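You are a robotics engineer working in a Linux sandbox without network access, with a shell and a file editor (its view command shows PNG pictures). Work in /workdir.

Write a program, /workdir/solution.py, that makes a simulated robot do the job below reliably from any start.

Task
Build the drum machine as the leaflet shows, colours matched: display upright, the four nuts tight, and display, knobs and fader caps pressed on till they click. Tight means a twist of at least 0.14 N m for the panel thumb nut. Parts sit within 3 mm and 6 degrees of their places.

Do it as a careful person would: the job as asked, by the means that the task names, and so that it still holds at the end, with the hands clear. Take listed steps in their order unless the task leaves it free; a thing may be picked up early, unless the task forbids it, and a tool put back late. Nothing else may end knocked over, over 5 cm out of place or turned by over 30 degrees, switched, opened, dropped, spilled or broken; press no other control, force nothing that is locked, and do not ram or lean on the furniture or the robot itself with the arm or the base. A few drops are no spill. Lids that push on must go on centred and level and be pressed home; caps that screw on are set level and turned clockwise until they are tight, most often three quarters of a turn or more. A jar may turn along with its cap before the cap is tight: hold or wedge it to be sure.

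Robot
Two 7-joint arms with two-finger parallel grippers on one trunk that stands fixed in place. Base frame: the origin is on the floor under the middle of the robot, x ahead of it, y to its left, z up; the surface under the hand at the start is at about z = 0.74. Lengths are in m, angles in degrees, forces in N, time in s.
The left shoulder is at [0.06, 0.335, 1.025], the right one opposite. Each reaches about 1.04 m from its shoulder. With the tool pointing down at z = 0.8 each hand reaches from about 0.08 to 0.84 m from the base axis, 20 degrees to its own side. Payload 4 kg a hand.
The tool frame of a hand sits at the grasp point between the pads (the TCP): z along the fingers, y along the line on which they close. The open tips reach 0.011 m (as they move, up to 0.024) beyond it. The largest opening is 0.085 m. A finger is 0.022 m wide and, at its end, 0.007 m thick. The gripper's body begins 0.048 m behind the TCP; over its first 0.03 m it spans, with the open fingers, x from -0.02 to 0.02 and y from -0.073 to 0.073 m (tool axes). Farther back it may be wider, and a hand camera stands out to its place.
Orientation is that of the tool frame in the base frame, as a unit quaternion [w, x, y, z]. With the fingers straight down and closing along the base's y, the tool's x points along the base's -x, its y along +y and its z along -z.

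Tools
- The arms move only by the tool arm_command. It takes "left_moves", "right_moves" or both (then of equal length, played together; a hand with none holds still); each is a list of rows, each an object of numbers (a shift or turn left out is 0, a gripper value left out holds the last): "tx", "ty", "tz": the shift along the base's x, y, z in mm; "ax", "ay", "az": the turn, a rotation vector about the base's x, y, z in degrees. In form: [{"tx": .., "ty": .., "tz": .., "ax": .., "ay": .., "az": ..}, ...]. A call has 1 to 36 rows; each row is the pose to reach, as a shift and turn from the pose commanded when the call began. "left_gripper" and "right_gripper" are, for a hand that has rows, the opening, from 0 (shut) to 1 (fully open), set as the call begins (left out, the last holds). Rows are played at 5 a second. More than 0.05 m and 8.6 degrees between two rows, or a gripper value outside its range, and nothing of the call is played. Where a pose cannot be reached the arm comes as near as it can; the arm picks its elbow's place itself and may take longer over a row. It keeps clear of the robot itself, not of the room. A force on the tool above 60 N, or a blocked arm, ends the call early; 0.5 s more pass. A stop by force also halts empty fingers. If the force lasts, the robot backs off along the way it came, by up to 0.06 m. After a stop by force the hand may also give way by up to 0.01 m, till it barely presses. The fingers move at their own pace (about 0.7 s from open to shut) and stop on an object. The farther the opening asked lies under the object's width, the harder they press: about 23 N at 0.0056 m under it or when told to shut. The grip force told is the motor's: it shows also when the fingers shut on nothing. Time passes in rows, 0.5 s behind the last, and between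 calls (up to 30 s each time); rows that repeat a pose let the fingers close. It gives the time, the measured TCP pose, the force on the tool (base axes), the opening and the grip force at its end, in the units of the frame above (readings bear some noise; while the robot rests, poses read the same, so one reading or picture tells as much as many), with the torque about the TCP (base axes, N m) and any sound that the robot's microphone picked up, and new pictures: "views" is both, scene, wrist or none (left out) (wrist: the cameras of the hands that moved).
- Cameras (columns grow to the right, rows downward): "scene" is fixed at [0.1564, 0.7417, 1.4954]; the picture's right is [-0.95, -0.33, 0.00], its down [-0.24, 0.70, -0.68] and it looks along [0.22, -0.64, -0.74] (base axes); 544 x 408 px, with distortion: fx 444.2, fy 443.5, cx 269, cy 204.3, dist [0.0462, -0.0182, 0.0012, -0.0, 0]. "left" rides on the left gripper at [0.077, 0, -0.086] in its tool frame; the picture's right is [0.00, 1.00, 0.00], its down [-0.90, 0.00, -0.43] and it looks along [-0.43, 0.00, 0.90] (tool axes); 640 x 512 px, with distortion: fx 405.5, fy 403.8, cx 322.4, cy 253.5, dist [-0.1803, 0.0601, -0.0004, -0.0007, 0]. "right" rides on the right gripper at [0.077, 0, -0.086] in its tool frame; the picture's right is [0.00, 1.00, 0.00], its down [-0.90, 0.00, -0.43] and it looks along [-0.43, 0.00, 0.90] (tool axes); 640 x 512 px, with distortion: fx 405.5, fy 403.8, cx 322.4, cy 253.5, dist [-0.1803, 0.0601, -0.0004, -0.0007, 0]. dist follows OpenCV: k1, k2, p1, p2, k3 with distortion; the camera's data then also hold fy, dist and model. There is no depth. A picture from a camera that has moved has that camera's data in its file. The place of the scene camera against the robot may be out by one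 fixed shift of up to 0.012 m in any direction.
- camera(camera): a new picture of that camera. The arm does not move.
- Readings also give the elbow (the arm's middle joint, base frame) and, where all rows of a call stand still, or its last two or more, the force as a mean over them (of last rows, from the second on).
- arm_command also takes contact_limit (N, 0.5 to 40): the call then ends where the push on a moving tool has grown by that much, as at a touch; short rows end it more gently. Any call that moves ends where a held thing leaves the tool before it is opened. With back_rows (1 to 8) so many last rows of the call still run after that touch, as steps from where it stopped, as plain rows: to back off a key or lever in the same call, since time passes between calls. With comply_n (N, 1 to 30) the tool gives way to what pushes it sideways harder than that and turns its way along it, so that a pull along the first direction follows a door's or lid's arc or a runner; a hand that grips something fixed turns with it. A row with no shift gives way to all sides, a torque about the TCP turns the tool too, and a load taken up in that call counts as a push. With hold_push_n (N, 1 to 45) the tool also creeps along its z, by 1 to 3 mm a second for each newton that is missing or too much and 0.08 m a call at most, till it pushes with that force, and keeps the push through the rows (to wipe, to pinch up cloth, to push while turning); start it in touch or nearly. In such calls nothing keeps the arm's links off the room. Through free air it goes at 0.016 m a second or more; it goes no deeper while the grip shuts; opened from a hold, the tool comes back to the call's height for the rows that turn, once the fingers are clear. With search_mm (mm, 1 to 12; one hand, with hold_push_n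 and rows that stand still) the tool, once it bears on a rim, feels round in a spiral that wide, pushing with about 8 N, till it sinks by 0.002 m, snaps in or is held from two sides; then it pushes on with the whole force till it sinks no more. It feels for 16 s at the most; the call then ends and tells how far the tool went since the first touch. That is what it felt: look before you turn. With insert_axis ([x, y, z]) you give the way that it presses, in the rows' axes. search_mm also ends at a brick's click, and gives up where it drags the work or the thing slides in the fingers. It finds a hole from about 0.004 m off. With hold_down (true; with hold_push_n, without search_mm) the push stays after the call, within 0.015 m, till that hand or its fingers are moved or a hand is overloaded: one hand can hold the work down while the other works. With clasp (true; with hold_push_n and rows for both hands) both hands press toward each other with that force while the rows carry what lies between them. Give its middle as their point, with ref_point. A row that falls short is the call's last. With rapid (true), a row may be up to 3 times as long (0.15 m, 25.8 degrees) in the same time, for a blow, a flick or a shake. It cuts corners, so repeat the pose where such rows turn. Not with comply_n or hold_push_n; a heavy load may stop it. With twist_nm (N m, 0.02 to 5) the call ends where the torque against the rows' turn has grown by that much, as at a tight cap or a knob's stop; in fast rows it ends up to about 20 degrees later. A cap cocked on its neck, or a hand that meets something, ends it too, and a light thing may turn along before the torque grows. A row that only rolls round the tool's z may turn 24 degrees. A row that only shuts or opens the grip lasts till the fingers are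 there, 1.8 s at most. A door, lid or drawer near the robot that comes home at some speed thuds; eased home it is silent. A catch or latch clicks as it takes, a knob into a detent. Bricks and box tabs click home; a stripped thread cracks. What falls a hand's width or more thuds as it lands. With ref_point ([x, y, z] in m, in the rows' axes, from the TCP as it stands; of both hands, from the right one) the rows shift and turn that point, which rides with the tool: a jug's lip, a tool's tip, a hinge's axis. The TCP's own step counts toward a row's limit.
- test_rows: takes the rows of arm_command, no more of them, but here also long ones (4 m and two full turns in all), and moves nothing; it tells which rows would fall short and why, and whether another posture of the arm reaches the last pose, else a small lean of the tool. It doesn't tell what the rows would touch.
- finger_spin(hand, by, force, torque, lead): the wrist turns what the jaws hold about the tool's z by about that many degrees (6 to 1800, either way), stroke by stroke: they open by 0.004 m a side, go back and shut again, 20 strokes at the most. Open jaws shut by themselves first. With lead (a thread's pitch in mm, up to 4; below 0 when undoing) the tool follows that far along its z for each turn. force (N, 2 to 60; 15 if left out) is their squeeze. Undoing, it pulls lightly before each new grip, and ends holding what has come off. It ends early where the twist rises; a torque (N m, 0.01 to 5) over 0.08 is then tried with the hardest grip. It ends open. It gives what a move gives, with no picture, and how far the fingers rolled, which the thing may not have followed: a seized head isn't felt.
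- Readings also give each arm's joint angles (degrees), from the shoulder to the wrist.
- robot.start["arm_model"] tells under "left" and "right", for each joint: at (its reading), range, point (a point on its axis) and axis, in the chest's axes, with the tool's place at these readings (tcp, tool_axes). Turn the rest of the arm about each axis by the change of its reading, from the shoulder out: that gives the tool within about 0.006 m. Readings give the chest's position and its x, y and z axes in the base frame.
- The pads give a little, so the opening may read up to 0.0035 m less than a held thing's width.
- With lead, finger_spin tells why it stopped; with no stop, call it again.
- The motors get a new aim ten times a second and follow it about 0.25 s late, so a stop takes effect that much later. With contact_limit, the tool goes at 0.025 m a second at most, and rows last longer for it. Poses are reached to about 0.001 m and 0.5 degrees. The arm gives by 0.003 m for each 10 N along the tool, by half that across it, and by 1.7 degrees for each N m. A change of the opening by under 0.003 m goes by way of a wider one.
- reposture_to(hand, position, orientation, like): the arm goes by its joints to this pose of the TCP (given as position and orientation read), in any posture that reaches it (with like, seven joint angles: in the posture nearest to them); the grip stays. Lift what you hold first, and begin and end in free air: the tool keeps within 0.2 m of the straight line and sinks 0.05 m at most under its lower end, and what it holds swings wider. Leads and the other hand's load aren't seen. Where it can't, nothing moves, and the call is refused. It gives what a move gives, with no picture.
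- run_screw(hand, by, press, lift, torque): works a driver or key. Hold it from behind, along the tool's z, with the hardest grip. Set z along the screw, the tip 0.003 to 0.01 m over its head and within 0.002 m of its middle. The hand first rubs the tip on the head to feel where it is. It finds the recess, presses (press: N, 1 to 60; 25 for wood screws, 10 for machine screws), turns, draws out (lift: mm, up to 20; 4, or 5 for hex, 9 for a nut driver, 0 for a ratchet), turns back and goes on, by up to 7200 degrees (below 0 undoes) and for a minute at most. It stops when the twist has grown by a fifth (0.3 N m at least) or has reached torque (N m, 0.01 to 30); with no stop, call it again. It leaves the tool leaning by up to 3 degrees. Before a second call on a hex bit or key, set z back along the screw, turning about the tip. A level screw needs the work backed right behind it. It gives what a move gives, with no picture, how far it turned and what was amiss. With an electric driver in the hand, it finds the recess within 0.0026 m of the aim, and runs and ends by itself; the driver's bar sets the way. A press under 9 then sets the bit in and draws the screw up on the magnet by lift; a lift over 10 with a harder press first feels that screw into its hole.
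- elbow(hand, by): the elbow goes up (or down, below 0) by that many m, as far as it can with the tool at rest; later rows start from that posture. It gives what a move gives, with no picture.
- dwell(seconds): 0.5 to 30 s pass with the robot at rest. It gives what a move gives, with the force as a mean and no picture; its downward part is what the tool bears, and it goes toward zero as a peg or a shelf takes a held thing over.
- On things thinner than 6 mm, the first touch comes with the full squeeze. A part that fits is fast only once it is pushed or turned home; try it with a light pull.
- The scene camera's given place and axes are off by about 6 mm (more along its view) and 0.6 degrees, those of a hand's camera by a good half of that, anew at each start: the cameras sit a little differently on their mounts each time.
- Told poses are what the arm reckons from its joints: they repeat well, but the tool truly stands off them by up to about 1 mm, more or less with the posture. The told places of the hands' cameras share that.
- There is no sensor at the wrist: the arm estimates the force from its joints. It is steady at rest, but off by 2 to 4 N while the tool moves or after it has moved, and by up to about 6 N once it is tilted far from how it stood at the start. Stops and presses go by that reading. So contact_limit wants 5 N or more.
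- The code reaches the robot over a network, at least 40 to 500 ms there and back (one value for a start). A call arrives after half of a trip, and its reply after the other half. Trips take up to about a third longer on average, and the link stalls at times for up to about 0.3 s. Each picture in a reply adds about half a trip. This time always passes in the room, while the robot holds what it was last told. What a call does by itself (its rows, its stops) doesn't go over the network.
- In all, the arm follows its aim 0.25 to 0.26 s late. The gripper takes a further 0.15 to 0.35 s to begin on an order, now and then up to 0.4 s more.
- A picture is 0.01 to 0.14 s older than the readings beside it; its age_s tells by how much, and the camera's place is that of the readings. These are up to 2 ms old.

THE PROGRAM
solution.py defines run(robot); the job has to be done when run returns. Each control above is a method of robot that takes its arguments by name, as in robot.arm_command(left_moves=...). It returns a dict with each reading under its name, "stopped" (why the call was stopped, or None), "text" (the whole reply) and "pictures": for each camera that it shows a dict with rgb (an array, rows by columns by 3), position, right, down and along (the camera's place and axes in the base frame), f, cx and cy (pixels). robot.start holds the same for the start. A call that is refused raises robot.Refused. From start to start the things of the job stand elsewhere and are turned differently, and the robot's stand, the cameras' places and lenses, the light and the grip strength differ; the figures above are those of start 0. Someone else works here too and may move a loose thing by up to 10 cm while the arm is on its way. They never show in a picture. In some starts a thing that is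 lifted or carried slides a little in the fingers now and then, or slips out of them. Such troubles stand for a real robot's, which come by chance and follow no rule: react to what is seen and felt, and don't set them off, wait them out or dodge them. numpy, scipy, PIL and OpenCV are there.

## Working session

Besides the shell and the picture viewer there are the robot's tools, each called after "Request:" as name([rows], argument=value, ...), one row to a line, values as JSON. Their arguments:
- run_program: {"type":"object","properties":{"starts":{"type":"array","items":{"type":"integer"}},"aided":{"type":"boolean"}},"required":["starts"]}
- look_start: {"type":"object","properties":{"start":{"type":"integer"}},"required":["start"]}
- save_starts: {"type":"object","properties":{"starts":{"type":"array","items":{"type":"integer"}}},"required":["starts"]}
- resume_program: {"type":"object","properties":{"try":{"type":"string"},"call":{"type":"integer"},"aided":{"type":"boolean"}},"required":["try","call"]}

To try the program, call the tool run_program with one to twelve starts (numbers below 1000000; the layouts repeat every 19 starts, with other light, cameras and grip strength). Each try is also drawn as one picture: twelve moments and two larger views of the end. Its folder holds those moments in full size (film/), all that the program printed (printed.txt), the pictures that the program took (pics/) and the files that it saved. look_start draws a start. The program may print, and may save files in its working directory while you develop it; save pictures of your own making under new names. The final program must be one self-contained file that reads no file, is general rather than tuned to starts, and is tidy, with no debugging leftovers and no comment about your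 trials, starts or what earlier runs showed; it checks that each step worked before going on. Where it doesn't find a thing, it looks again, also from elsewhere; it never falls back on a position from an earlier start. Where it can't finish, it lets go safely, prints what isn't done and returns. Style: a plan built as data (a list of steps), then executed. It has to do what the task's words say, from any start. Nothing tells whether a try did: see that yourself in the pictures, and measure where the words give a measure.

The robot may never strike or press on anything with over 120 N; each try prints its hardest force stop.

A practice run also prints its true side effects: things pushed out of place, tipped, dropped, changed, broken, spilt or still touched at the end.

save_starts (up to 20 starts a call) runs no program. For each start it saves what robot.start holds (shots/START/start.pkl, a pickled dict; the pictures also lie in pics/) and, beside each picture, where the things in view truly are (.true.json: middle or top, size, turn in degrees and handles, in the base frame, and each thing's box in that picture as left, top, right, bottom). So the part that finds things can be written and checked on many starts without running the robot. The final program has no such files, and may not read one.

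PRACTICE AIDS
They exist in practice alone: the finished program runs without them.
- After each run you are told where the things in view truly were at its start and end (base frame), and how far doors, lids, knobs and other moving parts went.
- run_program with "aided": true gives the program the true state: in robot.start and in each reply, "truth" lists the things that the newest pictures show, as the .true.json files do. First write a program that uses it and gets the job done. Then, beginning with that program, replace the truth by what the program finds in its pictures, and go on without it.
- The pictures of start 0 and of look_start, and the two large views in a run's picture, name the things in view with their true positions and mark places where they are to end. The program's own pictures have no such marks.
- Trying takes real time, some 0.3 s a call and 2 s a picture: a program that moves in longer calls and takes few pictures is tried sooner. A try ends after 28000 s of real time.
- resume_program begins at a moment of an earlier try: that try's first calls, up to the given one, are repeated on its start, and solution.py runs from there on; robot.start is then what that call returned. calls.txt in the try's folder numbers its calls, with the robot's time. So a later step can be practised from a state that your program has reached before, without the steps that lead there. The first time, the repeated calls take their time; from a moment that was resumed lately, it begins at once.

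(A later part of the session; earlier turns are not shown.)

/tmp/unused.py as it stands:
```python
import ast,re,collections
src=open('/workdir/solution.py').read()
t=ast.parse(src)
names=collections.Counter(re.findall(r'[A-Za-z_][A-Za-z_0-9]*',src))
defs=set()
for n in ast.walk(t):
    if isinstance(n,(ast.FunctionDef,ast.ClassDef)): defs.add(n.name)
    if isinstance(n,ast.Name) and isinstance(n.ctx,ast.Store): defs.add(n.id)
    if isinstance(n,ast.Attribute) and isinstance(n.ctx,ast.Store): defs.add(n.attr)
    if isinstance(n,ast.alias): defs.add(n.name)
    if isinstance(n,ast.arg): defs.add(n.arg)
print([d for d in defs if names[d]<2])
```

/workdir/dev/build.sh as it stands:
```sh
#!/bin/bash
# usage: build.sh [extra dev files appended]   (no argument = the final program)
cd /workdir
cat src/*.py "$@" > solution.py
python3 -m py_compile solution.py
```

```bash
cd /workdir; dev/build.sh; python3 /tmp/unused.py; awk 'length>136' solution.py | wc -l; for s in 104 105 106 107 108 109; do echo == $s; ls runs/039_start$s; grep -i finger_sp runs/039_start$s/log.txt | cut -c1-220 | head -30; done
```

```text
['run', 'numpy']
0
== 104
calls.txt
film
film.png
log.txt
pics
printed.txt
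replies.pkl
solution.py
[1524 #408]     finger_sp left  [678.5, 255.9, 804.5] F [0.7, 1.0, 0.8] w 0.0284 ['fingers rolled: 120.0', 'strokes: 2']
[1533 #409]     finger_sp left  [679.2, 255.5, 804.4] F [-0.5, -0.8, -1.3] w 0.0284 ['fingers rolled: 120.0', 'strokes: 2']
[1552 #411]     finger_sp left  [679.2, 255.9, 804.0] F [0.7, 0.8, -0.3] w 0.0296 ['fingers rolled: 66.0', 'strokes: 3', 'stopped: the twist at the wrist rose to the torque asked for']
[1694 #457]     finger_sp left  [532.4, 255.1, 804.7] F [-0.1, 0.5, 0.2] w 0.0296 ['fingers rolled: 120.0', 'strokes: 2']
[1790 #484]     finger_sp left  [531.3, 267.8, 805.1] F [-0.3, -0.1, -0.2] w 0.0284 ['fingers rolled: 120.0', 'strokes: 2']
[1799 #485]     finger_sp left  [531.4, 267.6, 805.1] F [1.0, -0.5, -0.4] w 0.0284 ['fingers rolled: 120.0', 'strokes: 2']
[1817 #487]     finger_sp left  [531.3, 268.3, 804.6] F [1.7, -0.6, -0.2] w 0.0296 ['fingers rolled: 67.0', 'strokes: 3', 'stopped: the twist at the wrist rose to the torque asked for']
[1998 #543]     finger_sp left  [525.3, 46.7, 803.9] F [1.1, 0.0, -0.7] w 0.0296 ['fingers rolled: 120.0', 'strokes: 2']
[2006 #544]     finger_sp left  [527.7, 46.9, 803.8] F [1.1, -0.6, -0.5] w 0.0296 ['fingers rolled: 120.0', 'strokes: 2']
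[2027 #546]     finger_sp left  [526.7, 46.4, 803.4] F [0.7, 0.0, 0.3] w 0.0296 ['fingers rolled: 101.0', 'strokes: 3', 'stopped: the twist at the wrist rose to the torque asked for']
[2181 #590]     finger_sp left  [666.8, 42.4, 804.6] F [0.0, -0.3, 0.0] w 0.0296 ['fingers rolled: 120.0', 'strokes: 2']
[2190 #591]     finger_sp left  [666.8, 42.1, 804.5] F [1.3, -1.7, 0.3] w 0.0296 ['fingers rolled: 120.0', 'strokes: 2']
[2203 #593]     finger_sp left  [667.1, 42.3, 804.2] F [0.7, -1.2, -0.6] w 0.0296 ['fingers rolled: 120.0', 'strokes: 2']
[2218 #594]     finger_sp left  [666.7, 42.6, 804.5] F [1.0, -1.6, -0.7] w 0.0284 ['fingers rolled: 68.0', 'strokes: 3', 'stopped: the twist at the wrist rose to the torque asked for']
== 105
calls.txt
film
film.png
log.txt
pics
printed.txt
replies.pkl
solution.py
[900 #292]     finger_sp left  [709.5, 98.3, 805.8] F [1.5, 0.3, -0.3] w 0.0296 ['fingers rolled: 120.0', 'strokes: 2']
[908 #293]     finger_sp left  [709.7, 98.3, 805.7] F [0.5, -0.9, -2.3] w 0.0289 ['fingers rolled: 120.0', 'strokes: 2']
[921 #295]     finger_sp left  [708.8, 98.4, 805.3] F [-0.3, -0.1, -0.5] w 0.0307 ['fingers rolled: 120.0', 'strokes: 2']
[938 #296]     finger_sp left  [709.3, 98.5, 805.4] F [-0.4, 0.0, -0.3] w 0.0307 ['fingers rolled: 101.0', 'strokes: 3', 'stopped: the twist at the wrist rose to the torque asked for']
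[1137 #366]     finger_sp left  [562.6, 113.2, 804.5] F [2.7, 0.7, -0.5] w 0.0289 ['fingers rolled: 120.0', 'strokes: 2']
[1149 #368]     finger_sp left  [561.5, 113.5, 804.6] F [-0.3, -2.6, -2.1] w 0.0289 ['fingers rolled: 120.0', 'strokes: 2']
[1165 #369]     finger_sp left  [561.9, 114.2, 804.4] F [0.6, -0.1, -0.1] w 0.0289 ['fingers rolled: 101.0', 'strokes: 3', 'stopped: the twist at the wrist rose to the torque asked for']
[1305 #413]     finger_sp left  [561.5, -109.0, 804.3] F [1.1, -0.5, -0.4] w 0.0283 ['fingers rolled: 120.0', 'strokes: 2']
[1313 #414]     finger_sp left  [561.1, -108.9, 804.1] F [-0.7, -0.2, 0.6] w 0.0289 ['fingers rolled: 120.0', 'strokes: 2']
[1326 #416]     finger_sp left  [560.8, -109.0, 803.3] F [-0.4, -1.1, -0.9] w 0.0304 ['fingers rolled: 120.0', 'strokes: 2']
[1343 #417]     finger_sp left  [560.5, -108.5, 802.0] F [1.5, -0.1, -0.9] w 0.0296 ['fingers rolled: 70.0', 'strokes: 2', 'stopped: the twist at the wrist rose to the torque asked for']
[1583 #491]     finger_sp right  [707.1, -109.5, 805.9] F [-0.7, -1.3, 1.0] w 0.0307 ['fingers rolled: 120.0', 'strokes: 2']
[1591 #492]     finger_sp right  [707.3, -109.0, 805.7] F [-0.5, 0.2, 0.7] w 0.0307 ['fingers rolled: 120.0', 'strokes: 2']
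[1604 #494]     finger_sp right  [706.5, -110.0, 805.0] F [-0.2, -1.1, 0.9] w 0.0296 ['fingers rolled: 120.0', 'strokes: 2']
[1619 #495]     finger_sp right  [706.7, -109.5, 805.3] F [0.9, -0.8, 0.2] w 0.0289 ['fingers rolled: 42.0', 'strokes: 2', 'stopped: the twist at the wrist rose to the torque asked for']
== 106
calls.txt
film
film.png
log.txt
pics
printed.txt
replies.pkl
solution.py
[1308 #382]     finger_sp left  [570.3, 99.3, 805.5] F [-0.2, -1.4, 0.6] w 0.0308 ['fingers rolled: 120.0', 'strokes: 2']
[1317 #383]     finger_sp left  [569.8, 99.1, 805.2] F [-0.1, -1.1, 1.8] w 0.0304 ['fingers rolled: 120.0', 'strokes: 2']
[1339 #385]     finger_sp left  [570.2, 99.3, 804.3] F [1.2, 0.7, 1.9] w 0.0297 ['fingers rolled: 101.0', 'strokes: 3', 'stopped: the twist at the wrist rose to the torque asked for']
[1489 #433]     finger_sp left  [427.0, 99.0, 804.0] F [-0.2, -0.3, 2.0] w 0.0297 ['fingers rolled: 120.0', 'strokes: 2']
[1588 #459]     finger_sp left  [427.1, 113.6, 804.6] F [-1.5, 0.0, 1.7] w 0.0308 ['fingers rolled: 120.0', 'strokes: 2']
[1600 #461]     finger_sp left  [426.8, 113.6, 804.3] F [-0.7, -0.2, 2.5] w 0.0308 ['fingers rolled: 120.0', 'strokes: 2']
[1617 #462]     finger_sp left  [426.3, 115.1, 804.4] F [0.2, -2.1, 1.9] w 0.0308 ['fingers rolled: 94.0', 'strokes: 3', 'stopped: the twist at the wrist rose to the torque asked for']
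[1783 #515]     finger_sp right  [423.2, -109.4, 803.3] F [1.3, 1.4, 2.2] w 0.0297 ['fingers rolled: 120.0', 'strokes: 2']
[1795 #517]     finger_sp right  [422.8, -109.2, 803.2] F [0.4, 2.6, 2.0] w 0.0287 ['fingers rolled: 120.0', 'strokes: 2']
[1803 #518]     finger_sp right  [422.5, -108.9, 802.6] F [0.8, 1.2, 2.5] w 0.0283 ['fingers rolled: 120.0', 'strokes: 2']
[1823 #520]     finger_sp right  [422.7, -109.1, 802.1] F [-0.1, 1.3, 2.1] w 0.0283 ['fingers rolled: 59.0', 'strokes: 2', 'stopped: the twist at the wrist rose to the torque asked for']
[2118 #614]     finger_sp right  [565.5, -111.9, 804.6] F [1.5, 1.6, 2.6] w 0.0308 ['fingers rolled: 120.0', 'strokes: 2']
[2127 #615]     finger_sp right  [565.5, -112.3, 804.4] F [1.8, 0.7, 2.6] w 0.0308 ['fingers rolled: 120.0', 'strokes: 2']
[2140 #617]     finger_sp right  [565.6, -112.1, 804.0] F [1.7, 0.5, 0.9] w 0.0301 ['fingers rolled: 120.0', 'strokes: 2']
[2156 #618]     finger_sp right  [566.1, -111.9, 803.8] F [1.6, 1.8, 1.6] w 0.0308 ['fingers rolled: 59.0', 'strokes: 2', 'stopped: the twist at the wrist rose to the torque asked for']
== 107
calls.txt
film
film.png
log.txt
pics
printed.txt
replies.pkl
solution.py
[827 #236]     finger_sp left  [693.6, 270.1, 803.5] F [0.0, -1.6, 0.4] w 0.0284 ['fingers rolled: 120.0', 'strokes: 2']
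[836 #237]     finger_sp left  [693.4, 269.7, 803.4] F [-0.6, -2.0, -1.1] w 0.0288 ['fingers rolled: 120.0', 'strokes: 2']
[854 #239]     finger_sp left  [693.4, 270.1, 802.5] F [-1.4, 0.2, 1.2] w 0.03 ['fingers rolled: 22.0', 'strokes: 2', 'stopped: the twist at the wrist rose to the torque asked for']
[1140 #335]     finger_sp left  [549.8, 267.9, 803.6] F [-1.5, -1.6, 0.3] w 0.0284 ['fingers rolled: 120.0', 'strokes: 2']
[1189 #349]     finger_sp left  [547.8, 275.6, 804.1] F [-0.4, -0.7, 0.9] w 0.0308 ['fingers rolled: 120.0', 'strokes: 2']
[1198 #350]     finger_sp left  [547.0, 275.6, 804.4] F [0.7, 0.2, 2.3] w 0.0308 ['fingers rolled: 120.0', 'strokes: 2']
[1210 #352]     finger_sp left  [547.4, 275.0, 804.2] F [1.1, -1.2, -0.9] w 0.0308 ['fingers rolled: 120.0', 'strokes: 2']
[1226 #353]     finger_sp left  [547.8, 275.3, 802.5] F [-0.9, -0.9, 1.7] w 0.0296 ['fingers rolled: 60.0', 'strokes: 2', 'stopped: the twist at the wrist rose to the torque asked for']
[1398 #406]     finger_sp left  [549.0, 52.8, 804.5] F [-1.0, 0.4, 2.1] w 0.0308 ['fingers rolled: 120.0', 'strokes: 2']
[1407 #407]     finger_sp left  [549.2, 52.8, 804.0] F [-0.7, 0.3, 1.1] w 0.0308 ['fingers rolled: 120.0', 'strokes: 2']
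[1428 #409]     finger_sp left  [549.6, 53.4, 804.4] F [1.6, 0.3, 0.9] w 0.0296 ['fingers rolled: 100.0', 'strokes: 3', 'stopped: the twist at the wrist rose to the torque asked for']
[1810 #520]     finger_sp left  [692.7, 53.4, 803.7] F [-2.3, 0.5, 1.9] w 0.0296 ['fingers rolled: 120.0', 'strokes: 2']
[1819 #521]     finger_sp left  [692.6, 53.4, 803.4] F [-0.2, 1.0, 2.0] w 0.0296 ['fingers rolled: 120.0', 'strokes: 2']
[1833 #523]     finger_sp left  [692.9, 53.6, 803.0] F [-1.8, -3.1, 0.8] w 0.0296 ['fingers rolled: 120.0', 'strokes: 2']
[1846 #524]     finger_sp left  [692.8, 53.4, 802.8] F [-2.2, 0.3, 1.0] w 0.0284 ['fingers rolled: 11.0', 'strokes: 2', 'stopped: the twist at the wrist rose to the torque asked for']
== 108
calls.txt
film
film.png
log.txt
pics
printed.txt
replies.pkl
solution.py
[714 #222]     finger_sp left  [649.2, 102.5, 804.4] F [-0.7, -1.0, -0.5] w 0.0288 ['fingers rolled: 120.0', 'strokes: 2']
[723 #223]     finger_sp left  [651.4, 103.2, 804.3] F [0.9, -0.7, -1.1] w 0.0288 ['fingers rolled: 120.0', 'strokes: 2']
[742 #225]     finger_sp left  [650.2, 102.4, 804.7] F [1.0, -1.6, 0.8] w 0.0296 ['fingers rolled: 44.0', 'strokes: 2', 'stopped: the twist at the wrist rose to the torque asked for']
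[875 #273]     finger_sp left  [505.2, 101.7, 804.3] F [1.0, -0.5, -0.7] w 0.0288 ['fingers rolled: 120.0', 'strokes: 2']
[976 #301]     finger_sp left  [497.6, 128.5, 805.4] F [0.3, -0.5, -1.7] w 0.0296 ['fingers rolled: 120.0', 'strokes: 2']
[984 #302]     finger_sp left  [498.7, 128.0, 805.5] F [0.2, 1.1, -1.1] w 0.0296 ['fingers rolled: 120.0', 'strokes: 2']
[1005 #304]     finger_sp left  [497.3, 128.2, 805.0] F [0.3, -1.7, -0.4] w 0.0309 ['fingers rolled: 101.0', 'strokes: 3', 'stopped: the twist at the wrist rose to the torque asked for']
[1203 #371]     finger_sp right  [499.4, -95.0, 805.0] F [-1.9, -0.2, -0.8] w 0.0296 ['fingers rolled: 120.0', 'strokes: 2']
[1212 #372]     finger_sp right  [499.4, -95.1, 804.7] F [-0.3, 0.7, 0.2] w 0.0288 ['fingers rolled: 120.0', 'strokes: 2']
[1224 #374]     finger_sp right  [499.4, -95.3, 804.2] F [-1.2, 0.1, 0.1] w 0.0296 ['fingers rolled: 120.0', 'strokes: 2']
[1236 #375]     finger_sp right  [499.1, -95.2, 804.2] F [-0.6, 0.4, 0.2] w 0.0288 ['fingers rolled: 22.0', 'strokes: 2', 'stopped: the twist at the wrist rose to the torque asked for']
[1372 #421]     finger_sp right  [643.0, -94.3, 804.1] F [-1.8, 0.1, 0.0] w 0.0288 ['fingers rolled: 120.0', 'strokes: 2']
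[1380 #422]     finger_sp right  [642.5, -95.0, 804.0] F [-0.5, 0.0, 0.5] w 0.0288 ['fingers rolled: 120.0', 'strokes: 2']
[1397 #424]     finger_sp right  [641.5, -94.2, 804.7] F [-1.1, -1.1, 0.4] w 0.0296 ['fingers rolled: 12.0', 'strokes: 2', 'stopped: the twist at the wrist rose to the torque asked for']
== 109
calls.txt
film
film.png
log.txt
pics
printed.txt
replies.pkl
solution.py
[860 #246]     finger_sp left  [603.3, 201.3, 805.3] F [1.0, 0.6, -0.4] w 0.0293 ['fingers rolled: 120.0', 'strokes: 2']
[869 #247]     finger_sp left  [603.4, 201.4, 805.2] F [-0.5, -0.3, 0.0] w 0.0295 ['fingers rolled: 120.0', 'strokes: 2']
[882 #249]     finger_sp left  [602.9, 200.9, 805.0] F [-0.9, -0.4, -1.0] w 0.0295 ['fingers rolled: 120.0', 'strokes: 2']
[895 #250]     finger_sp left  [602.9, 201.3, 805.0] F [-0.7, -0.4, -0.7] w 0.03 ['fingers rolled: 12.0', 'strokes: 2', 'stopped: the twist at the wrist rose to the torque asked for']
[1125 #321]     finger_sp right  [462.5, 203.3, 804.4] F [0.8, -1.8, -1.2] w 0.0295 ['fingers rolled: 120.0', 'strokes: 2']
[1140 #322]     finger_sp right  [461.6, 202.7, 804.7] F [1.0, -0.9, -0.7] w 0.0295 ['fingers rolled: 59.0', 'strokes: 2', 'stopped: the twist at the wrist rose to the torque asked for']
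[1293 #371]     finger_sp left  [458.1, -20.1, 804.4] F [-0.5, -0.5, -0.5] w 0.0293 ['fingers rolled: 120.0', 'strokes: 2']
[1302 #372]     finger_sp left  [458.0, -20.0, 804.8] F [-0.7, 0.0, 0.1] w 0.0295 ['fingers rolled: 120.0', 'strokes: 2']
[1315 #374]     finger_sp left  [457.9, -20.0, 804.5] F [-1.6, 0.0, -0.4] w 0.0288 ['fingers rolled: 120.0', 'strokes: 2']
[1330 #375]     finger_sp left  [458.0, -20.1, 804.8] F [-0.6, 0.1, 0.2] w 0.0288 ['fingers rolled: 68.0', 'strokes: 3', 'stopped: the twist at the wrist rose to the torque asked for']
[1541 #436]     finger_sp right  [602.6, -22.0, 804.3] F [1.4, -1.3, 0.1] w 0.0284 ['fingers rolled: 120.0', 'strokes: 2']
[1550 #437]     finger_sp right  [602.2, -22.5, 804.0] F [0.1, -1.4, 0.3] w 0.0284 ['fingers rolled: 120.0', 'strokes: 2']
[1568 #439]     finger_sp right  [602.2, -22.3, 804.2] F [0.2, -0.4, 0.5] w 0.03 ['fingers rolled: 22.0', 'strokes: 2', 'stopped: the twist at the wrist rose to the torque asked for']
```

```bash
cd /workdir; cat src/50_arm.py src/80_builder.py src/90_plan.py
```

```text
# ---------------------------------------------------------------- the arms

DOWN = np.diag([-1.0, 1.0, -1.0])
EASY_POSTURE = np.array([0.0, 30, -15, 90, 0, 60, 0])
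ROLL_END, SHORT_STROKE = 165, 120
FELL_SHORT = "the arm fell short"


def downward(pos, yaw=0.0, pitch=0.0):
    """A tool pose that points down. At yaw 0 the camera is on the robot's side; a pitch lowers it."""
    return frame(turn(Z, yaw) @ turn(Y, -pitch) @ DOWN, pos)


class Arm:
    def __init__(self, robot, name):
        self.robot, self.name = robot, name
        self.side = 1 if name == "left" else -1
        start, model = robot.start, robot.start["arm_model"][name]
        chest = frame(np.array(start["chest axes"]).T, start["chest position"])
        self.zero, self.limits = np.array(model["at"]), np.array(model["range"])
        self.pivots, self.axes = carry(chest, model["point"]), unit(model["axis"]) @ chest[:3, :3].T
        self.home = chest @ frame(Rotation.from_matrix(np.array(model["tool_axes"]).T).as_matrix(), model["tcp"])
        self.shoulder, self.length = self.pivots[1], np.linalg.norm(self.home[:3, 3] - self.pivots[5])
        self.solved, self.snaps = {}, 0
        self.barred = []        # places that the wrist has not got to
        self.pairs, self.bias, self.aim = [], np.zeros(3), np.eye(4)
        self.mount_error, self.cast = np.eye(4), np.zeros(2)
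        self.read(start)
        self.aim, self.steady = self.pose, 3

    def align(self, told, camera):
        """Fits the camera's place on the tool, and the fixed shift between the told places of the two."""
        self.pairs.append((told, camera))
        slopes = np.concatenate([np.c_[tool[:3, :3], np.eye(3)] for tool, _ in self.pairs] + [np.diag([0, 0, 0, 0.2, 0.2, 1])[3:]])
        ways = np.concatenate([(eye - tool)[:3, 3] for tool, eye in self.pairs] + [np.zeros(3)])
        place, bias = np.linalg.lstsq(slopes, ways, rcond=None)[0].reshape(2, 3)
        rot = Rotation.from_matrix([tool[:3, :3].T @ eye[:3, :3] for tool, eye in self.pairs]).mean().as_matrix()
        self.mount, self.aim, self.bias = frame(rot, place), shift(*bias - self.bias) @ self.aim, bias

    def read(self, reply):
        w, x, y, z = reply[f"{self.name}_orientation"]
        told = frame(Rotation.from_quat([x, y, z, w]).as_matrix(), reply[f"{self.name}_position"])
        if self.name in reply["pictures"]:
            self.align(told, camera_frame(reply["pictures"][self.name]))
        self.pose = shift(*self.bias) @ told
        self.joints = np.array(reply[f"{self.name}_joint angles"])
        self.force = np.array(reply[f"{self.name}_contact_force"])
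        self.width = reply[f"{self.name}_grip_width"]
        self.snaps += any(line.startswith("heard") and ("snap" in line or "click" in line) for line in reply["text"].splitlines())
        self.reply = reply

    def take(self, reply):
        self.read(reply)
        if "left the tool" in reply["text"]:
            self.aim, self.steady = self.pose, 0
            raise Setback("what the hand held has slipped out")

    def call(self, control, **arguments):
        try:
            self.take(getattr(self.robot, control)(**arguments))
        except self.robot.Refused as refusal:
            raise Setback(f"{control} was refused: {refusal}") from None

    def chain(self, joints):
        """The tool's pose, and each joint's pivot and axis, at these joint angles."""
        total, pivots, axes = np.eye(4), [], []
        for pivot, axis, angle in zip(self.pivots, self.axes, np.radians(joints - self.zero)):
            pivots.append(carry(total, pivot))
            axes.append(total[:3, :3] @ axis)
            rot = cv2.Rodrigues(axis * angle)[0]
            total = total @ frame(rot, pivot - rot @ pivot)
        return total @ self.home, np.array(pivots), np.array(axes)

    def wrist(self, pose):
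        return pose[:3, 3] - pose[:3, 2] * self.length

    def stretch(self, pose):
        return np.linalg.norm(self.wrist(pose) - self.shoulder)

    def reaches(self, pose):
        """Whether the wrist is not too far from the shoulder, and keeps off it, off the trunk and off the other arm."""
        x, y, _ = wrist = self.wrist(pose)
        clear = (x > 0.16 or y * self.side > 0.5) and np.hypot(x - self.shoulder[0], y + self.shoulder[1]) > 0.14
        return clear and 0.262 < self.stretch(pose) < 0.722 and all(np.linalg.norm(wrist - other) > 0.06 for other in self.barred)

    def facing(self, point):
        """The yaw that puts the camera on the far side of this point, with the wrist in the middle of its range."""
        return np.degrees(np.arctan2(point[1] - self.shoulder[1], point[0] - self.shoulder[0])) + 180

    def at_ease(self, pose):
        """The pose shifted, on its level, away from the ends of the arm's reach."""
        way = self.wrist(pose) - self.shoulder
        radius, most = np.linalg.norm(way[:2]), np.sqrt(max(0.12, 0.70 ** 2 - way[2] ** 2))
        return shift(*way[:2] * (np.clip(radius, 0.29, most) / radius - 1)) @ pose

    def solve(self, tip, axis):
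        """Joint angles with the elbow up that put the TCP and the tool's z there, and the pose that they give."""
        joints = EASY_POSTURE.copy()
        for count in range(60):
            tool, pivots, axes = self.chain(joints)
            error = np.r_[tip - tool[:3, 3], 0.3 * np.cross(tool[:3, 2], axis)]
            if np.linalg.norm(error) < 3e-4 and count > 8:
                return joints, tool
            swing = axes - np.outer(axes @ tool[:3, 2], tool[:3, 2])
            slopes = np.c_[np.cross(axes, tool[:3, 3] - pivots), 0.3 * swing][:6].T
            solver = slopes.T @ np.linalg.inv(slopes @ slopes.T + 1e-5 * np.eye(6))
            wish = np.radians(EASY_POSTURE - joints)[:6] * [0, 0, 0.5, 0, 0.05, 0] * (count < 12)
            step = solver @ (error - slopes @ wish) + wish
            joints[:6] += np.degrees(step / max(1, np.abs(step).max() / 0.35))
        return None

    def posture(self, pose, reserve=0):
        """Joint angles that reach the pose well within the limits, and so many degrees more, or None."""
        if not self.reaches(pose):
            return None
        key = tuple((pose[:3, 2:] * [100, 250]).round().ravel())
        if key not in self.solved:
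            self.solved[key] = self.solve(pose[:3, 3], pose[:3, 2])
        if self.solved[key] is None:
            return None
        joints, tool = self.solved[key]
        joints = np.r_[joints[:6], self.side * heading(inverse(tool) @ pose)]
        margins = np.array([3, 3, 3, 2, 3, 3, 10]) + reserve
        return joints if ((joints > self.limits[:, 0] + margins) & (joints < self.limits[:, 1] - margins)).all() else None

    @staticmethod
    def is_plain(joints):
        """Whether the elbow is up and the wrist well bent, so that straight moves go smoothly."""
        return joints[1] < 85 and abs(joints[2]) < 100 and abs(joints[4]) < 70 and joints[5] > 12

    def vantage(self, point, distance, yaw, pitch=0.0):
        """The tool pose from which the point shows in the upper, free part of the picture."""
        pose = downward((0, 0, 0), yaw, pitch)
        return shift(*(point - carry(pose @ self.mount, unit([0, -0.2, 1]) * distance))) @ pose

    def swing_to(self, pose, joints):
        """Goes to the pose by the joints, in the posture nearest to these; gives the reason for a stop, or None."""
        x, y, z, w = Rotation.from_matrix(pose[:3, :3]).as_quat()
        try:
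            self.take(self.robot.reposture_to(
                hand=self.name, position=(pose[:3, 3] - self.bias).tolist(), orientation=[w, x, y, z], like=joints.tolist()))
        except self.robot.Refused:
            return FELL_SHORT
        self.aim, self.steady = self.pose, 1
        return self.reply["stopped"]

    def route(self, start, end, joints):
        """Poses between these two that turn the way round for which the wrist has room; `joints` is the last posture."""
        roll = self.side * (joints[6] - self.joints[6])
        unrolled = end @ frame(turn(Z, -roll))

        def between(share):
            return blend(start, unrolled, share) @ frame(turn(Z, roll * share))

        count = int(max(gap(start, end)[0] / 0.045, 20 * gap(start, between(0.05))[1] / 8)) + 1
        return [between(k / count) for k in range(count + 1)]

    def path(self, poses, stride):
        path, last = [], self.aim
        for pose in poses:
            distance, angle = gap(last, pose)
            only_roll = distance < 5e-4 and last[:3, 2] @ pose[:3, 2] > 1 - 1e-7
            count = int(max(1, np.ceil(distance / stride), np.ceil(angle / (22 if only_roll else 8.4))))
            path += [blend(last, pose, (k + 1) / count) for k in range(count)]
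            last = pose
        return path

    def rows(self, path):
        rows, last = [], np.zeros(3)
        for pose in path:
            spin = turn_vector(pose[:3, :3] @ self.aim[:3, :3].T)
            last = min(spin, spin - 360 * unit(spin), key=lambda option: np.linalg.norm(option - last))
            rows.append(dict(zip(("tx", "ty", "tz", "ax", "ay", "az"), np.r_[(pose[:3, 3] - self.aim[:3, 3]) / MM, last].tolist())))
        return rows

    def go(self, *poses, width=None, stride=0.048, look=False, **options):
        """Moves through the poses; gives the reason for a stop, or None."""
        path, stop = self.path(poses or [self.aim], stride), None
        while path and not stop:
            part, path = path[:36], path[36:]
            order = {f"{self.name}_moves": self.rows(part)}
            if width is not None:
                order[f"{self.name}_gripper"] = float(np.clip(width / STROKE, 0, 1))
            if look and not path:
                order["views"] = "wrist"
            self.call("arm_command", **order, **options)
            stop = self.follow(part[-1], "hold_push_n" in options)
        return stop

    def follow(self, wanted, pressing):
        """Keeps track of the commanded pose, round which the readings scatter; gives the reason for a stop, or None."""
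        distance, angle = gap(wanted, self.pose)
        short = not pressing and (distance > (0.009 if self.steady else 0.02) or angle > 4)
        stop = self.reply["stopped"] or (FELL_SHORT if short else None)
        if stop or pressing:
            self.aim, self.steady = self.pose, 0
        elif np.linalg.norm(self.force) > 7:
            self.aim = wanted
        else:
            self.steady = 1 if distance > 0.002 or angle > 1 else min(self.steady + 1, 6)
            self.aim = nudge(wanted, twist_of(inverse(wanted) @ self.pose) / self.steady)
        return stop

    def move(self, *poses, **options):
        """Moves through free air."""
        stop = self.go(*poses, **options)
        if stop:
            raise Setback(stop)

    def feel(self, *poses, stride=0.005):
        """Moves slowly through the poses till it touches something."""
        for _ in range(2):
            stop = self.go(*poses, stride=stride, contact_limit=9)
            poses = poses[-1:]
            if not stop or gap(self.pose, poses[0])[0] < 0.0015:
                break

    def push(self, force, **options):
        """Presses along the tool with this force."""
        self.go(*[self.aim] * 8, hold_push_n=force, **options)

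    def view(self):
        return View(self.reply["pictures"][self.name], self)

    def look(self, pose, **options):
        """Moves to the pose, comes to rest and takes a picture."""
        self.move(pose, pose, pose, look=True, **options)
        return self.view()

    def roll(self, by, **options):
        """Rolls the tool about its z, clockwise as seen from behind; gives the reason for a stop, or None."""
        count = int(abs(by) / 21) + 1
        return self.go(*(self.aim @ frame(turn(Z, by * (k + 1) / count)) for k in range(count)), **options)

    def wind_back(self):
        """Rolls the open jaws back as far as the wrist goes."""
        self.roll(-ROLL_END - self.side * self.joints[6])

    def stroke(self, opening):
        """Turns what lies between the open jaws as far as the wrist goes, and opens them; gives the angle, or 0 if it resists."""
        self.wind_back()
        self.move(width=0)
        by = min(ROLL_END - self.side * self.joints[6], 2 * ROLL_END)
        stop = self.roll(by, twist_nm=STIFF)
        self.move(width=opening)
        return 0 if stop else by

    def spin(self, torque):
        """Screws on by a short stroke what lies between the open jaws; gives the angle, and whether the twist rose to the torque."""
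        if self.side * self.joints[6] > ROLL_END - SHORT_STROKE - 25:
            self.wind_back()
        self.call("finger_spin", hand=self.name, by=SHORT_STROKE, force=25, torque=torque, lead=THREAD_PITCH)
        self.aim, self.steady, stop = self.pose, 0, self.reply["stopped"]
        if stop and "twist" not in stop:
            raise Setback(stop)
        return abs(self.reply["fingers rolled"]), bool(stop)


# ---------------------------------------------------------------- handling one thing

JAMMED = 0.0017     # a hand that stops this far from where it was sent has met something


class Hands:
    """Takes things up and lays them down, and knows what is in the jaws."""

    def __init__(self, rig):
        self.rig, self.bench = rig, rig.bench
        self.held = None

    def doubt(self, thing):
        """Gives up what is known of how this thing lies, so that it is looked at again."""
        if thing.kind not in SMALL_KINDS:
            self.rig.measure(thing, self.rig.arms_for(thing.place))
        elif not thing.fitted:
            thing.blur()

    def confirm(self, thing, view, held=()):
        """Brings a thing's pose up to date with a close picture; it is a setback if that shows it elsewhere."""
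        if thing in self.bench.assembly:
            thing = self.bench.deck
        kind = thing.kind
        if kind in SMALL_KINDS:
            pose, score = track([view], kind.shape, thing.pose, CLOSE_FIT, FLAT, self.bench.near(thing), shift(*thing.place))
            if kind.turns is None and tilt(pose) < 7:
                pose = frame(thing.pose[:3, :3], pose[:3, 3])
            found = score > 0.3 and alike(kind, pose, thing.pose, 0.004, 12)
            thing.pose = pose if found else thing.pose
        else:
            found = self.bench.follow(thing, [view], 0.005 if thing is self.bench.deck else 0.012, held)
        if not found:
            self.empty()
            self.doubt(thing)
            raise Setback(f"the {kind.name} is not where it was")

    def sight(self, move):
        """Takes the open hand before the thing and looks just where it is; gives the tool's pose for the grip."""
        thing = move.thing
        self.confirm(thing, self.rig.look_from(move.arm, thing.pose @ move.grip.pose @ shift(z=-STANDOFF), move.take.opening))
        return thing.pose @ move.grip.pose

    def grasp(self, move):
        """Shuts the jaws on the thing; gives the tool's pose."""
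        arm, tool = move.arm, self.sight(move)
< truncated lines 307-393 >
...lide > 0.002 else way)) @ meant
        else:
            pose, score = track([view], kind.shape, meant, WIDE_FIT)
            seen = pose
        if score < 0.3 or gap(pose, meant)[0] > (0.006 if kind in SMALL_KINDS else 0.012) or gap(seen, meant)[1] > 7:
            raise Setback(f"the {kind.name} has slid in the fingers")
        return inverse(pose) @ view.tool

    def move_at(self, thing):
        """A hand and a grip for working on a thing that is in its place."""
        for bold in (False, True):
            move = Planner(self.rig, thing, bold=bold).direct(thing.pose, thing.pose)
            if move:
                return move
        raise Setback(f"the {thing.kind.name} is out of reach")

    def press(self, thing, arm, force):
        """Presses on the thing from above with the shut fingers; gives how far over its known top they stay."""
        tips = level(thing.pose) @ shift(*np.array(thing.kind.thumb) * MM + Z * tip_reach(0))
        poses = [tips @ frame(turn(Z, spin) @ DOWN) for spin in (90, 270)]
        tool = max(poses, key=lambda pose: arm.posture(pose) is not None)
        self.rig.look_from(arm, shift(z=0.025) @ tool, 0)
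        arm.feel(shift(z=thing.kind.rest * (thing.kind in SMALL_KINDS)) @ tool, stride=0.003)
        arm.push(force)
        height = arm.pose[2, 3] - tool[2, 3]
        arm.move(shift(z=STANDOFF) @ arm.aim)
        return height


# ---------------------------------------------------------------- building

@dataclass(eq=False)
class Seat:
    """Where a part of this kind and colour belongs: at x, y, z (mm) on the case, the board or the panel."""
    kind: Kind
    colour: int
    base: Kind
    at: tuple
    part: Thing = None
    jammed: bool = False    # what sits there has to come off and go on anew

    def pose(self, bench):
        base = bench.large[self.base].pose
        return (base @ bench.front if self.base is CASE else base) @ shift(*np.array(self.at) * MM)


class Builder:
    """The steps of the job. Each raises a Setback unless it has seen, felt or heard that it worked."""

    def __init__(self, robot):
        self.rig = Rig(robot)
        self.bench, self.hands = self.rig.bench, Hands(self.rig)

    def survey(self):
        self.rig.survey()

    def tune_camera(self, hand):
        self.rig.tune_camera(hand)

    def take_stock(self):
        self.rig.take_stock()

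    def draw_case_near(self):
        """Pulls the case towards the robot, if that is needed for the hands to reach all over it."""
        case, arms = self.bench.large[CASE], self.rig.arms
        spots = np.array([*POSTS.values(), *SHAFTS.values(), HEADER])
        spots, middles = (at_height(np.r_[points, -points], PANEL_IN_CASE + 63) for points in (spots, np.array([PANEL.tips[:2]])))
        carriers = [min(arms, key=lambda arm: arm.stretch(downward(self.bench.large[kind].place))) for kind in RAILS]

        def farthest(pose):
            return max([min(arm.stretch(downward(spot)) for arm in arms) for spot in carry(pose, spots)] +
                       [arm.stretch(downward(spot, 0, MOST_LEAN)) for arm in carriers for spot in carry(pose, middles)])

        if farthest(case.pose) < 0.719 or case.spans(self.bench.large[BOARD].place, 0.1):
            return
        way = next((way for way in np.arange(0.005, 0.12, 0.001) if farthest(case.pose @ shift(y=-way)) < 0.7165), 0.12)
        goal = case.pose @ shift(y=-way)
        lane = partial(Thing(CASE, goal @ shift(y=-0.012)).spans, margin=0.028)
        for _ in range(20):
            if not self.hands.clear(lane, case.place):
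                break
        move = Planner(self.rig, case).direct(case.pose, goal)
        if move is None:
            raise Setback("the case cannot be gripped")
        self.hands.grasp(move)
        move.arm.go(goal @ move.grip.pose, stride=0.003)
        case.pose = level(move.arm.pose @ inverse(move.grip.pose))
        self.hands.let_go(0.015)
        self.rig.measure(case, [move.arm])
        if farthest(case.pose) > 0.719:
            raise Setback("the case is still too far away")

    def tell_front(self):
        """Notes which of the case's long walls is the lettered one."""
        self.bench.front = frame(turn(Z, 0 if self.rig.lettering(self.bench.large[CASE].pose) else 180))

    def aim_at(self, seat, move, spin):
        """Hovers over the seat, and looks at it and at the held thing; gives the tool's pose with the thing seated."""
        view = self.rig.look_from(move.arm, shift(z=HOVER) @ seat.pose(self.bench) @ spin @ move.grip.pose)
        grip = self.hands.grip_seen(view)
        if seat.kind in SMALL_KINDS:
            self.hands.confirm(self.bench.deck, view, [Thing(seat.kind, view.tool @ inverse(grip))])
        else:
            grip = self.hands.grip_seen(move.arm.look(shift(z=HOVER - 0.002) @ seat.pose(self.bench) @ grip, stride=0.005))
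        return seat.pose(self.bench) @ spin @ grip

    def lower(self, seat, move, spin):
        """Lowers the held thing onto its seat, pushing and feeling round if need be; tells whether it went down."""
        arm, rest, snaps = move.arm, seat.kind.rest, move.arm.snaps
        resting = shift(z=rest) @ self.aim_at(seat, move, spin)
        arm.feel(shift(z=HOVER - rest - 0.003) @ resting, shift(z=-0.001) @ resting, stride=0.0035)
        for options in ({}, {"search_mm": 3}):
            if arm.pose[2, 3] - resting[2, 3] > JAMMED and arm.snaps == snaps:
                arm.push(10, **options)
        return arm.pose[2, 3] - resting[2, 3] < 2.5 * JAMMED or arm.snaps > snaps

    def insert(self, seat, move):
        """Takes the thing to its seat, presses it if it is one that clicks, and lets go; gives the picture after that."""
        arm, thing, kind = move.arm, move.thing, seat.kind
        spin = inverse(seat.pose(self.bench)) @ move.goal
        if kind not in SMALL_KINDS:
            self.rig.measure(self.bench.large[CASE], [arm])
        self.hands.pick_up(move)
        snaps = arm.snaps
        if not any(self.lower(seat, move, spin) for _ in range(2)):
            if kind in SMALL_KINDS:
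                self.rig.suspect(carry(seat.pose(self.bench), kind.middle), thing)
            raise Setback(f"the {kind.name} does not go into its place")
        for options in ({}, {"search_mm": 2}):
            if kind.push and arm.snaps == snaps:
                arm.push(kind.push, **options)
        thing.pose, thing.home = seat.pose(self.bench) @ spin, kind.push > 0 and arm.snaps > snaps
        return self.hands.let_go(move.grip.width + (TIGHT_SPARE if kind in SMALL_KINDS else SPARE))

    def is_on(self, seat, pose):
        """Whether a thing in this pose is on its seat, or on the way down to it."""
        half = seat.kind.rest / 2
        off = inverse(seat.pose(self.bench)) @ pose
        return alike(seat.kind, off, shift(z=half), 0.0035 + half, 5) and np.linalg.norm(off[:2, 3]) < 0.0022

    def looks_seated(self, seat, thing, view):
        """Whether this one picture leaves no doubt that the small part is on its seat."""
        if not self.bench.follow(self.bench.deck, [view], 0.005, [thing]):
            return False
        meant = shift(z=seat.kind.rest) @ seat.pose(self.bench)
        pose, score = track([view], seat.kind.shape, meant, CLOSE_FIT, LEVEL, self.bench.near(thing))
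        return score > 0.35 and np.linalg.norm(view.aside(seat.kind, pose, meant)) < 0.0015 and alike(seat.kind, pose, meant, 0.008, 5)

    def accept(self, seat, thing):
        thing.fitted, seat.part = True, thing
        if seat.kind in SMALL_KINDS:
            thing.pose = seat.pose(self.bench)

    def reject(self, seat, reason):
        """Marks the part on this seat as one to take off and put on again."""
        thing, seat.part, seat.jammed = seat.part, None, True
        thing.fitted = False
        self.hands.doubt(thing)
        raise Setback(f"the {seat.kind.name} {reason}")

    def advance(self, seat):
        """Does the next thing that brings a part nearer to this seat."""
        kind, deck = seat.kind, self.bench.deck
        thing = self.rig.find(kind, seat.colour, seat.pose(self.bench)[:3, 3]) if kind in SMALL_KINDS else self.bench.large[kind]
        place, jammed, seat.jammed = Thing(kind, seat.pose(self.bench)), seat.jammed, False
        if self.is_on(seat, thing.pose) and not jammed:
            return self.accept(seat, thing)
        if self.hands.clear(lambda points: deck.spans(points) & place.spans(points, 0.04), place.place, thing):
            return
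        move = Planner(self.rig, thing).next_move(place.pose)
        if move is None and self.hands.clear(partial(thing.spans, margin=0.05), thing.place, thing):
            return
        move = move or Planner(self.rig, thing, bold=True).next_move(place.pose)
        if move is None:
            self.hands.doubt(thing)
            raise Setback(f"there is no way to bring the {kind.name} to its place")
        if not move.seating:
            return self.hands.shift_aside(move)
        view = self.insert(seat, move)
        if kind not in SMALL_KINDS:
            self.rig.measure(thing, [move.arm])
        elif thing.home or self.looks_seated(seat, thing, view):
            self.accept(seat, thing)
        else:
            self.hands.doubt(thing)
            self.rig.study(thing, [move.arm])

    def fit(self, seat):
        """Fetches the part for this seat and puts it there."""
        for _ in range(12):
            if seat.part is None:
                self.advance(seat)
        if seat.part is None:
            raise Setback(f"the {seat.kind.name} is not in its place yet")

    def bed_down(self, seat):
        """Sees to it that board or panel lies all the way down on its posts."""
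        thing, arm = seat.part, self.rig.arms_for(seat.part.place)[0]
        for force in (8, 15, 22, None):
            corners = carry(inverse(seat.pose(self.bench)) @ thing.pose, at_height(oblong(*thing.kind.size[:2] / MM), 0))
            if corners[:, 2].max() < 0.002:
                thing.pose = level(thing.pose)
                return
            if force:
                self.hands.press(thing, arm, force)
                thing.fitted, seat.part = False, None
                self.rig.measure(thing, [arm])
                self.accept(seat, thing)
        self.reject(seat, "does not go down")

    def click_home(self, seat):
        """Presses a part that has not clicked yet till it does, or is felt to be all the way down."""
        thing = seat.part
        for force in (22, 30):
            if not thing.home:
                move = self.hands.move_at(thing)
                self.hands.sight(move)
                snaps = move.arm.snaps
                height = self.hands.press(thing, move.arm, force)
                thing.home = move.arm.snaps > snaps or (force == 30 and height < JAMMED)
        if not thing.home:
            self.reject(seat, "does not click")

    def tighten(self, seat):
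        """Runs a nut down in long strokes, and screws it on in short ones till the twist rises; twice, if that comes early."""
        nut, thread, move = seat.part, 360 * THREAD_TURNS, self.hands.move_at(seat.part)
        arm, opening, stroke, rises = move.arm, move.take.opening, 360, 0
        self.hands.grasp(move)
        arm.move(width=opening)
        while stroke > 180 and nut.turned + 2 * ROLL_END < thread - 90:
            stroke = arm.stroke(opening)
            nut.turned += stroke
        while not nut.home and nut.turned < 2.2 * thread:
            stroke, resists = arm.spin(TIGHT if nut.turned < thread + 720 else BARELY_TIGHT)
            nut.turned += max(stroke, 30)
            rises = rises + 1 if resists else 0
            nut.home = rises > (nut.turned < thread - 100)
        self.hands.let_go(opening)
        if not nut.home:
            if self.hands.press(nut, arm, 8) > JAMMED:
                self.reject(seat, "does not take the thread")
            print("A nut is all the way down, but the fingers slip on it before it is felt to be tight.")

    def withdraw(self):
        """Sets down what is still held, and takes both hands clear."""
        for action in [self.rig.lift_bars, self.hands.empty, self.hands.empty] + [partial(self.rig.park, arm) for arm in self.rig.arms]:
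            try:
                action()
            except Setback as setback:
                print(f"While withdrawing: {setback}")


# ---------------------------------------------------------------- the plan

TRIES = 10


class Step:
    """What is done in one go, and begun anew after a setback. Each action is called with the builder."""

    def __init__(self, title, *actions):
        self.title, self.actions = title, actions


def mounting(title, seat, before=None, after=None):
    actions = [before, partial(Builder.fit, seat=seat), after and partial(after, seat=seat)]
    return Step(f"fit the {title}", *filter(None, actions))


def make_plan():
    """The steps of the leaflet, after those that get to know the bench."""
    plan = [Step("survey the bench", Builder.survey)]
    plan += [Step(f"calibrate the {hand} camera", partial(Builder.tune_camera, hand=hand)) for hand in reversed(HANDS)]
    plan += [Step("spot the small parts", Builder.take_stock),
             Step("make the case ready", Builder.draw_case_near, Builder.tell_front),
             mounting("board", Seat(BOARD, GREEN, CASE, (0, 0, BOARD_IN_CASE)), Builder.draw_case_near, Builder.bed_down)]
    plan += [mounting(f"{row} {COLOUR_NAMES[colour]} pad", Seat(PAD, colour, BOARD, (x, y, 0)))
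             for row, y in PAD_ROWS.items() for colour, x in PAD_COLUMNS.items()]
    plan += [mounting("display", Seat(DISPLAY, BLACK, BOARD, (*HEADER, 0)), after=Builder.click_home),
             mounting("panel", Seat(PANEL, CREAM, CASE, (0, 0, PANEL_IN_CASE)), after=Builder.bed_down)]
    plan += [mounting(f"{name} nut", Seat(NUT, YELLOW, PANEL, (*at, 0)), after=Builder.tighten) for name, at in POSTS.items()]
    plan += [mounting(f"{COLOUR_NAMES[colour]} knob", Seat(KNOB, colour, PANEL, (*at, 0)), after=Builder.click_home)
             for colour, at in SHAFTS.items()]
    plan += [mounting(f"{name} fader cap", Seat(CAP, BLACK, PANEL, (*at, 0)), after=Builder.click_home) for name, at in LEVERS.items()]
    return plan


def perform(builder, step):
    """Tries a step till it has worked; tells whether it has."""
    for count in range(TRIES):
        if count % 3 == 0:
            builder.rig.lift_bars()
        try:
            builder.hands.empty()
            for action in step.actions:
                action(builder)
            return True
        except Setback as setback:
            print(f"{step.title}: {setback}")
    return False


def run(robot):
    builder, plan = Builder(robot), make_plan()
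    left = list(itertools.dropwhile(partial(perform, builder), plan))
    builder.withdraw()
    print("Not done: " + "; ".join(step.title for step in left) if left else "The drum machine is built.")
```

```bash
cd /workdir; cp solution.py dev/final_candidate_3.py; rm -rf dev/src_v040; cp -r src dev/src_v040; grep -n -i -E "trace|dropper|spinfault|open\(|pickle|truth" solution.py | head; tail -5 solution.py
```

```text
def run(robot):
    builder, plan = Builder(robot), make_plan()
    left = list(itertools.dropwhile(partial(perform, builder), plan))
    builder.withdraw()
    print("Not done: " + "; ".join(step.title for step in left) if left else "The drum machine is built.")
```

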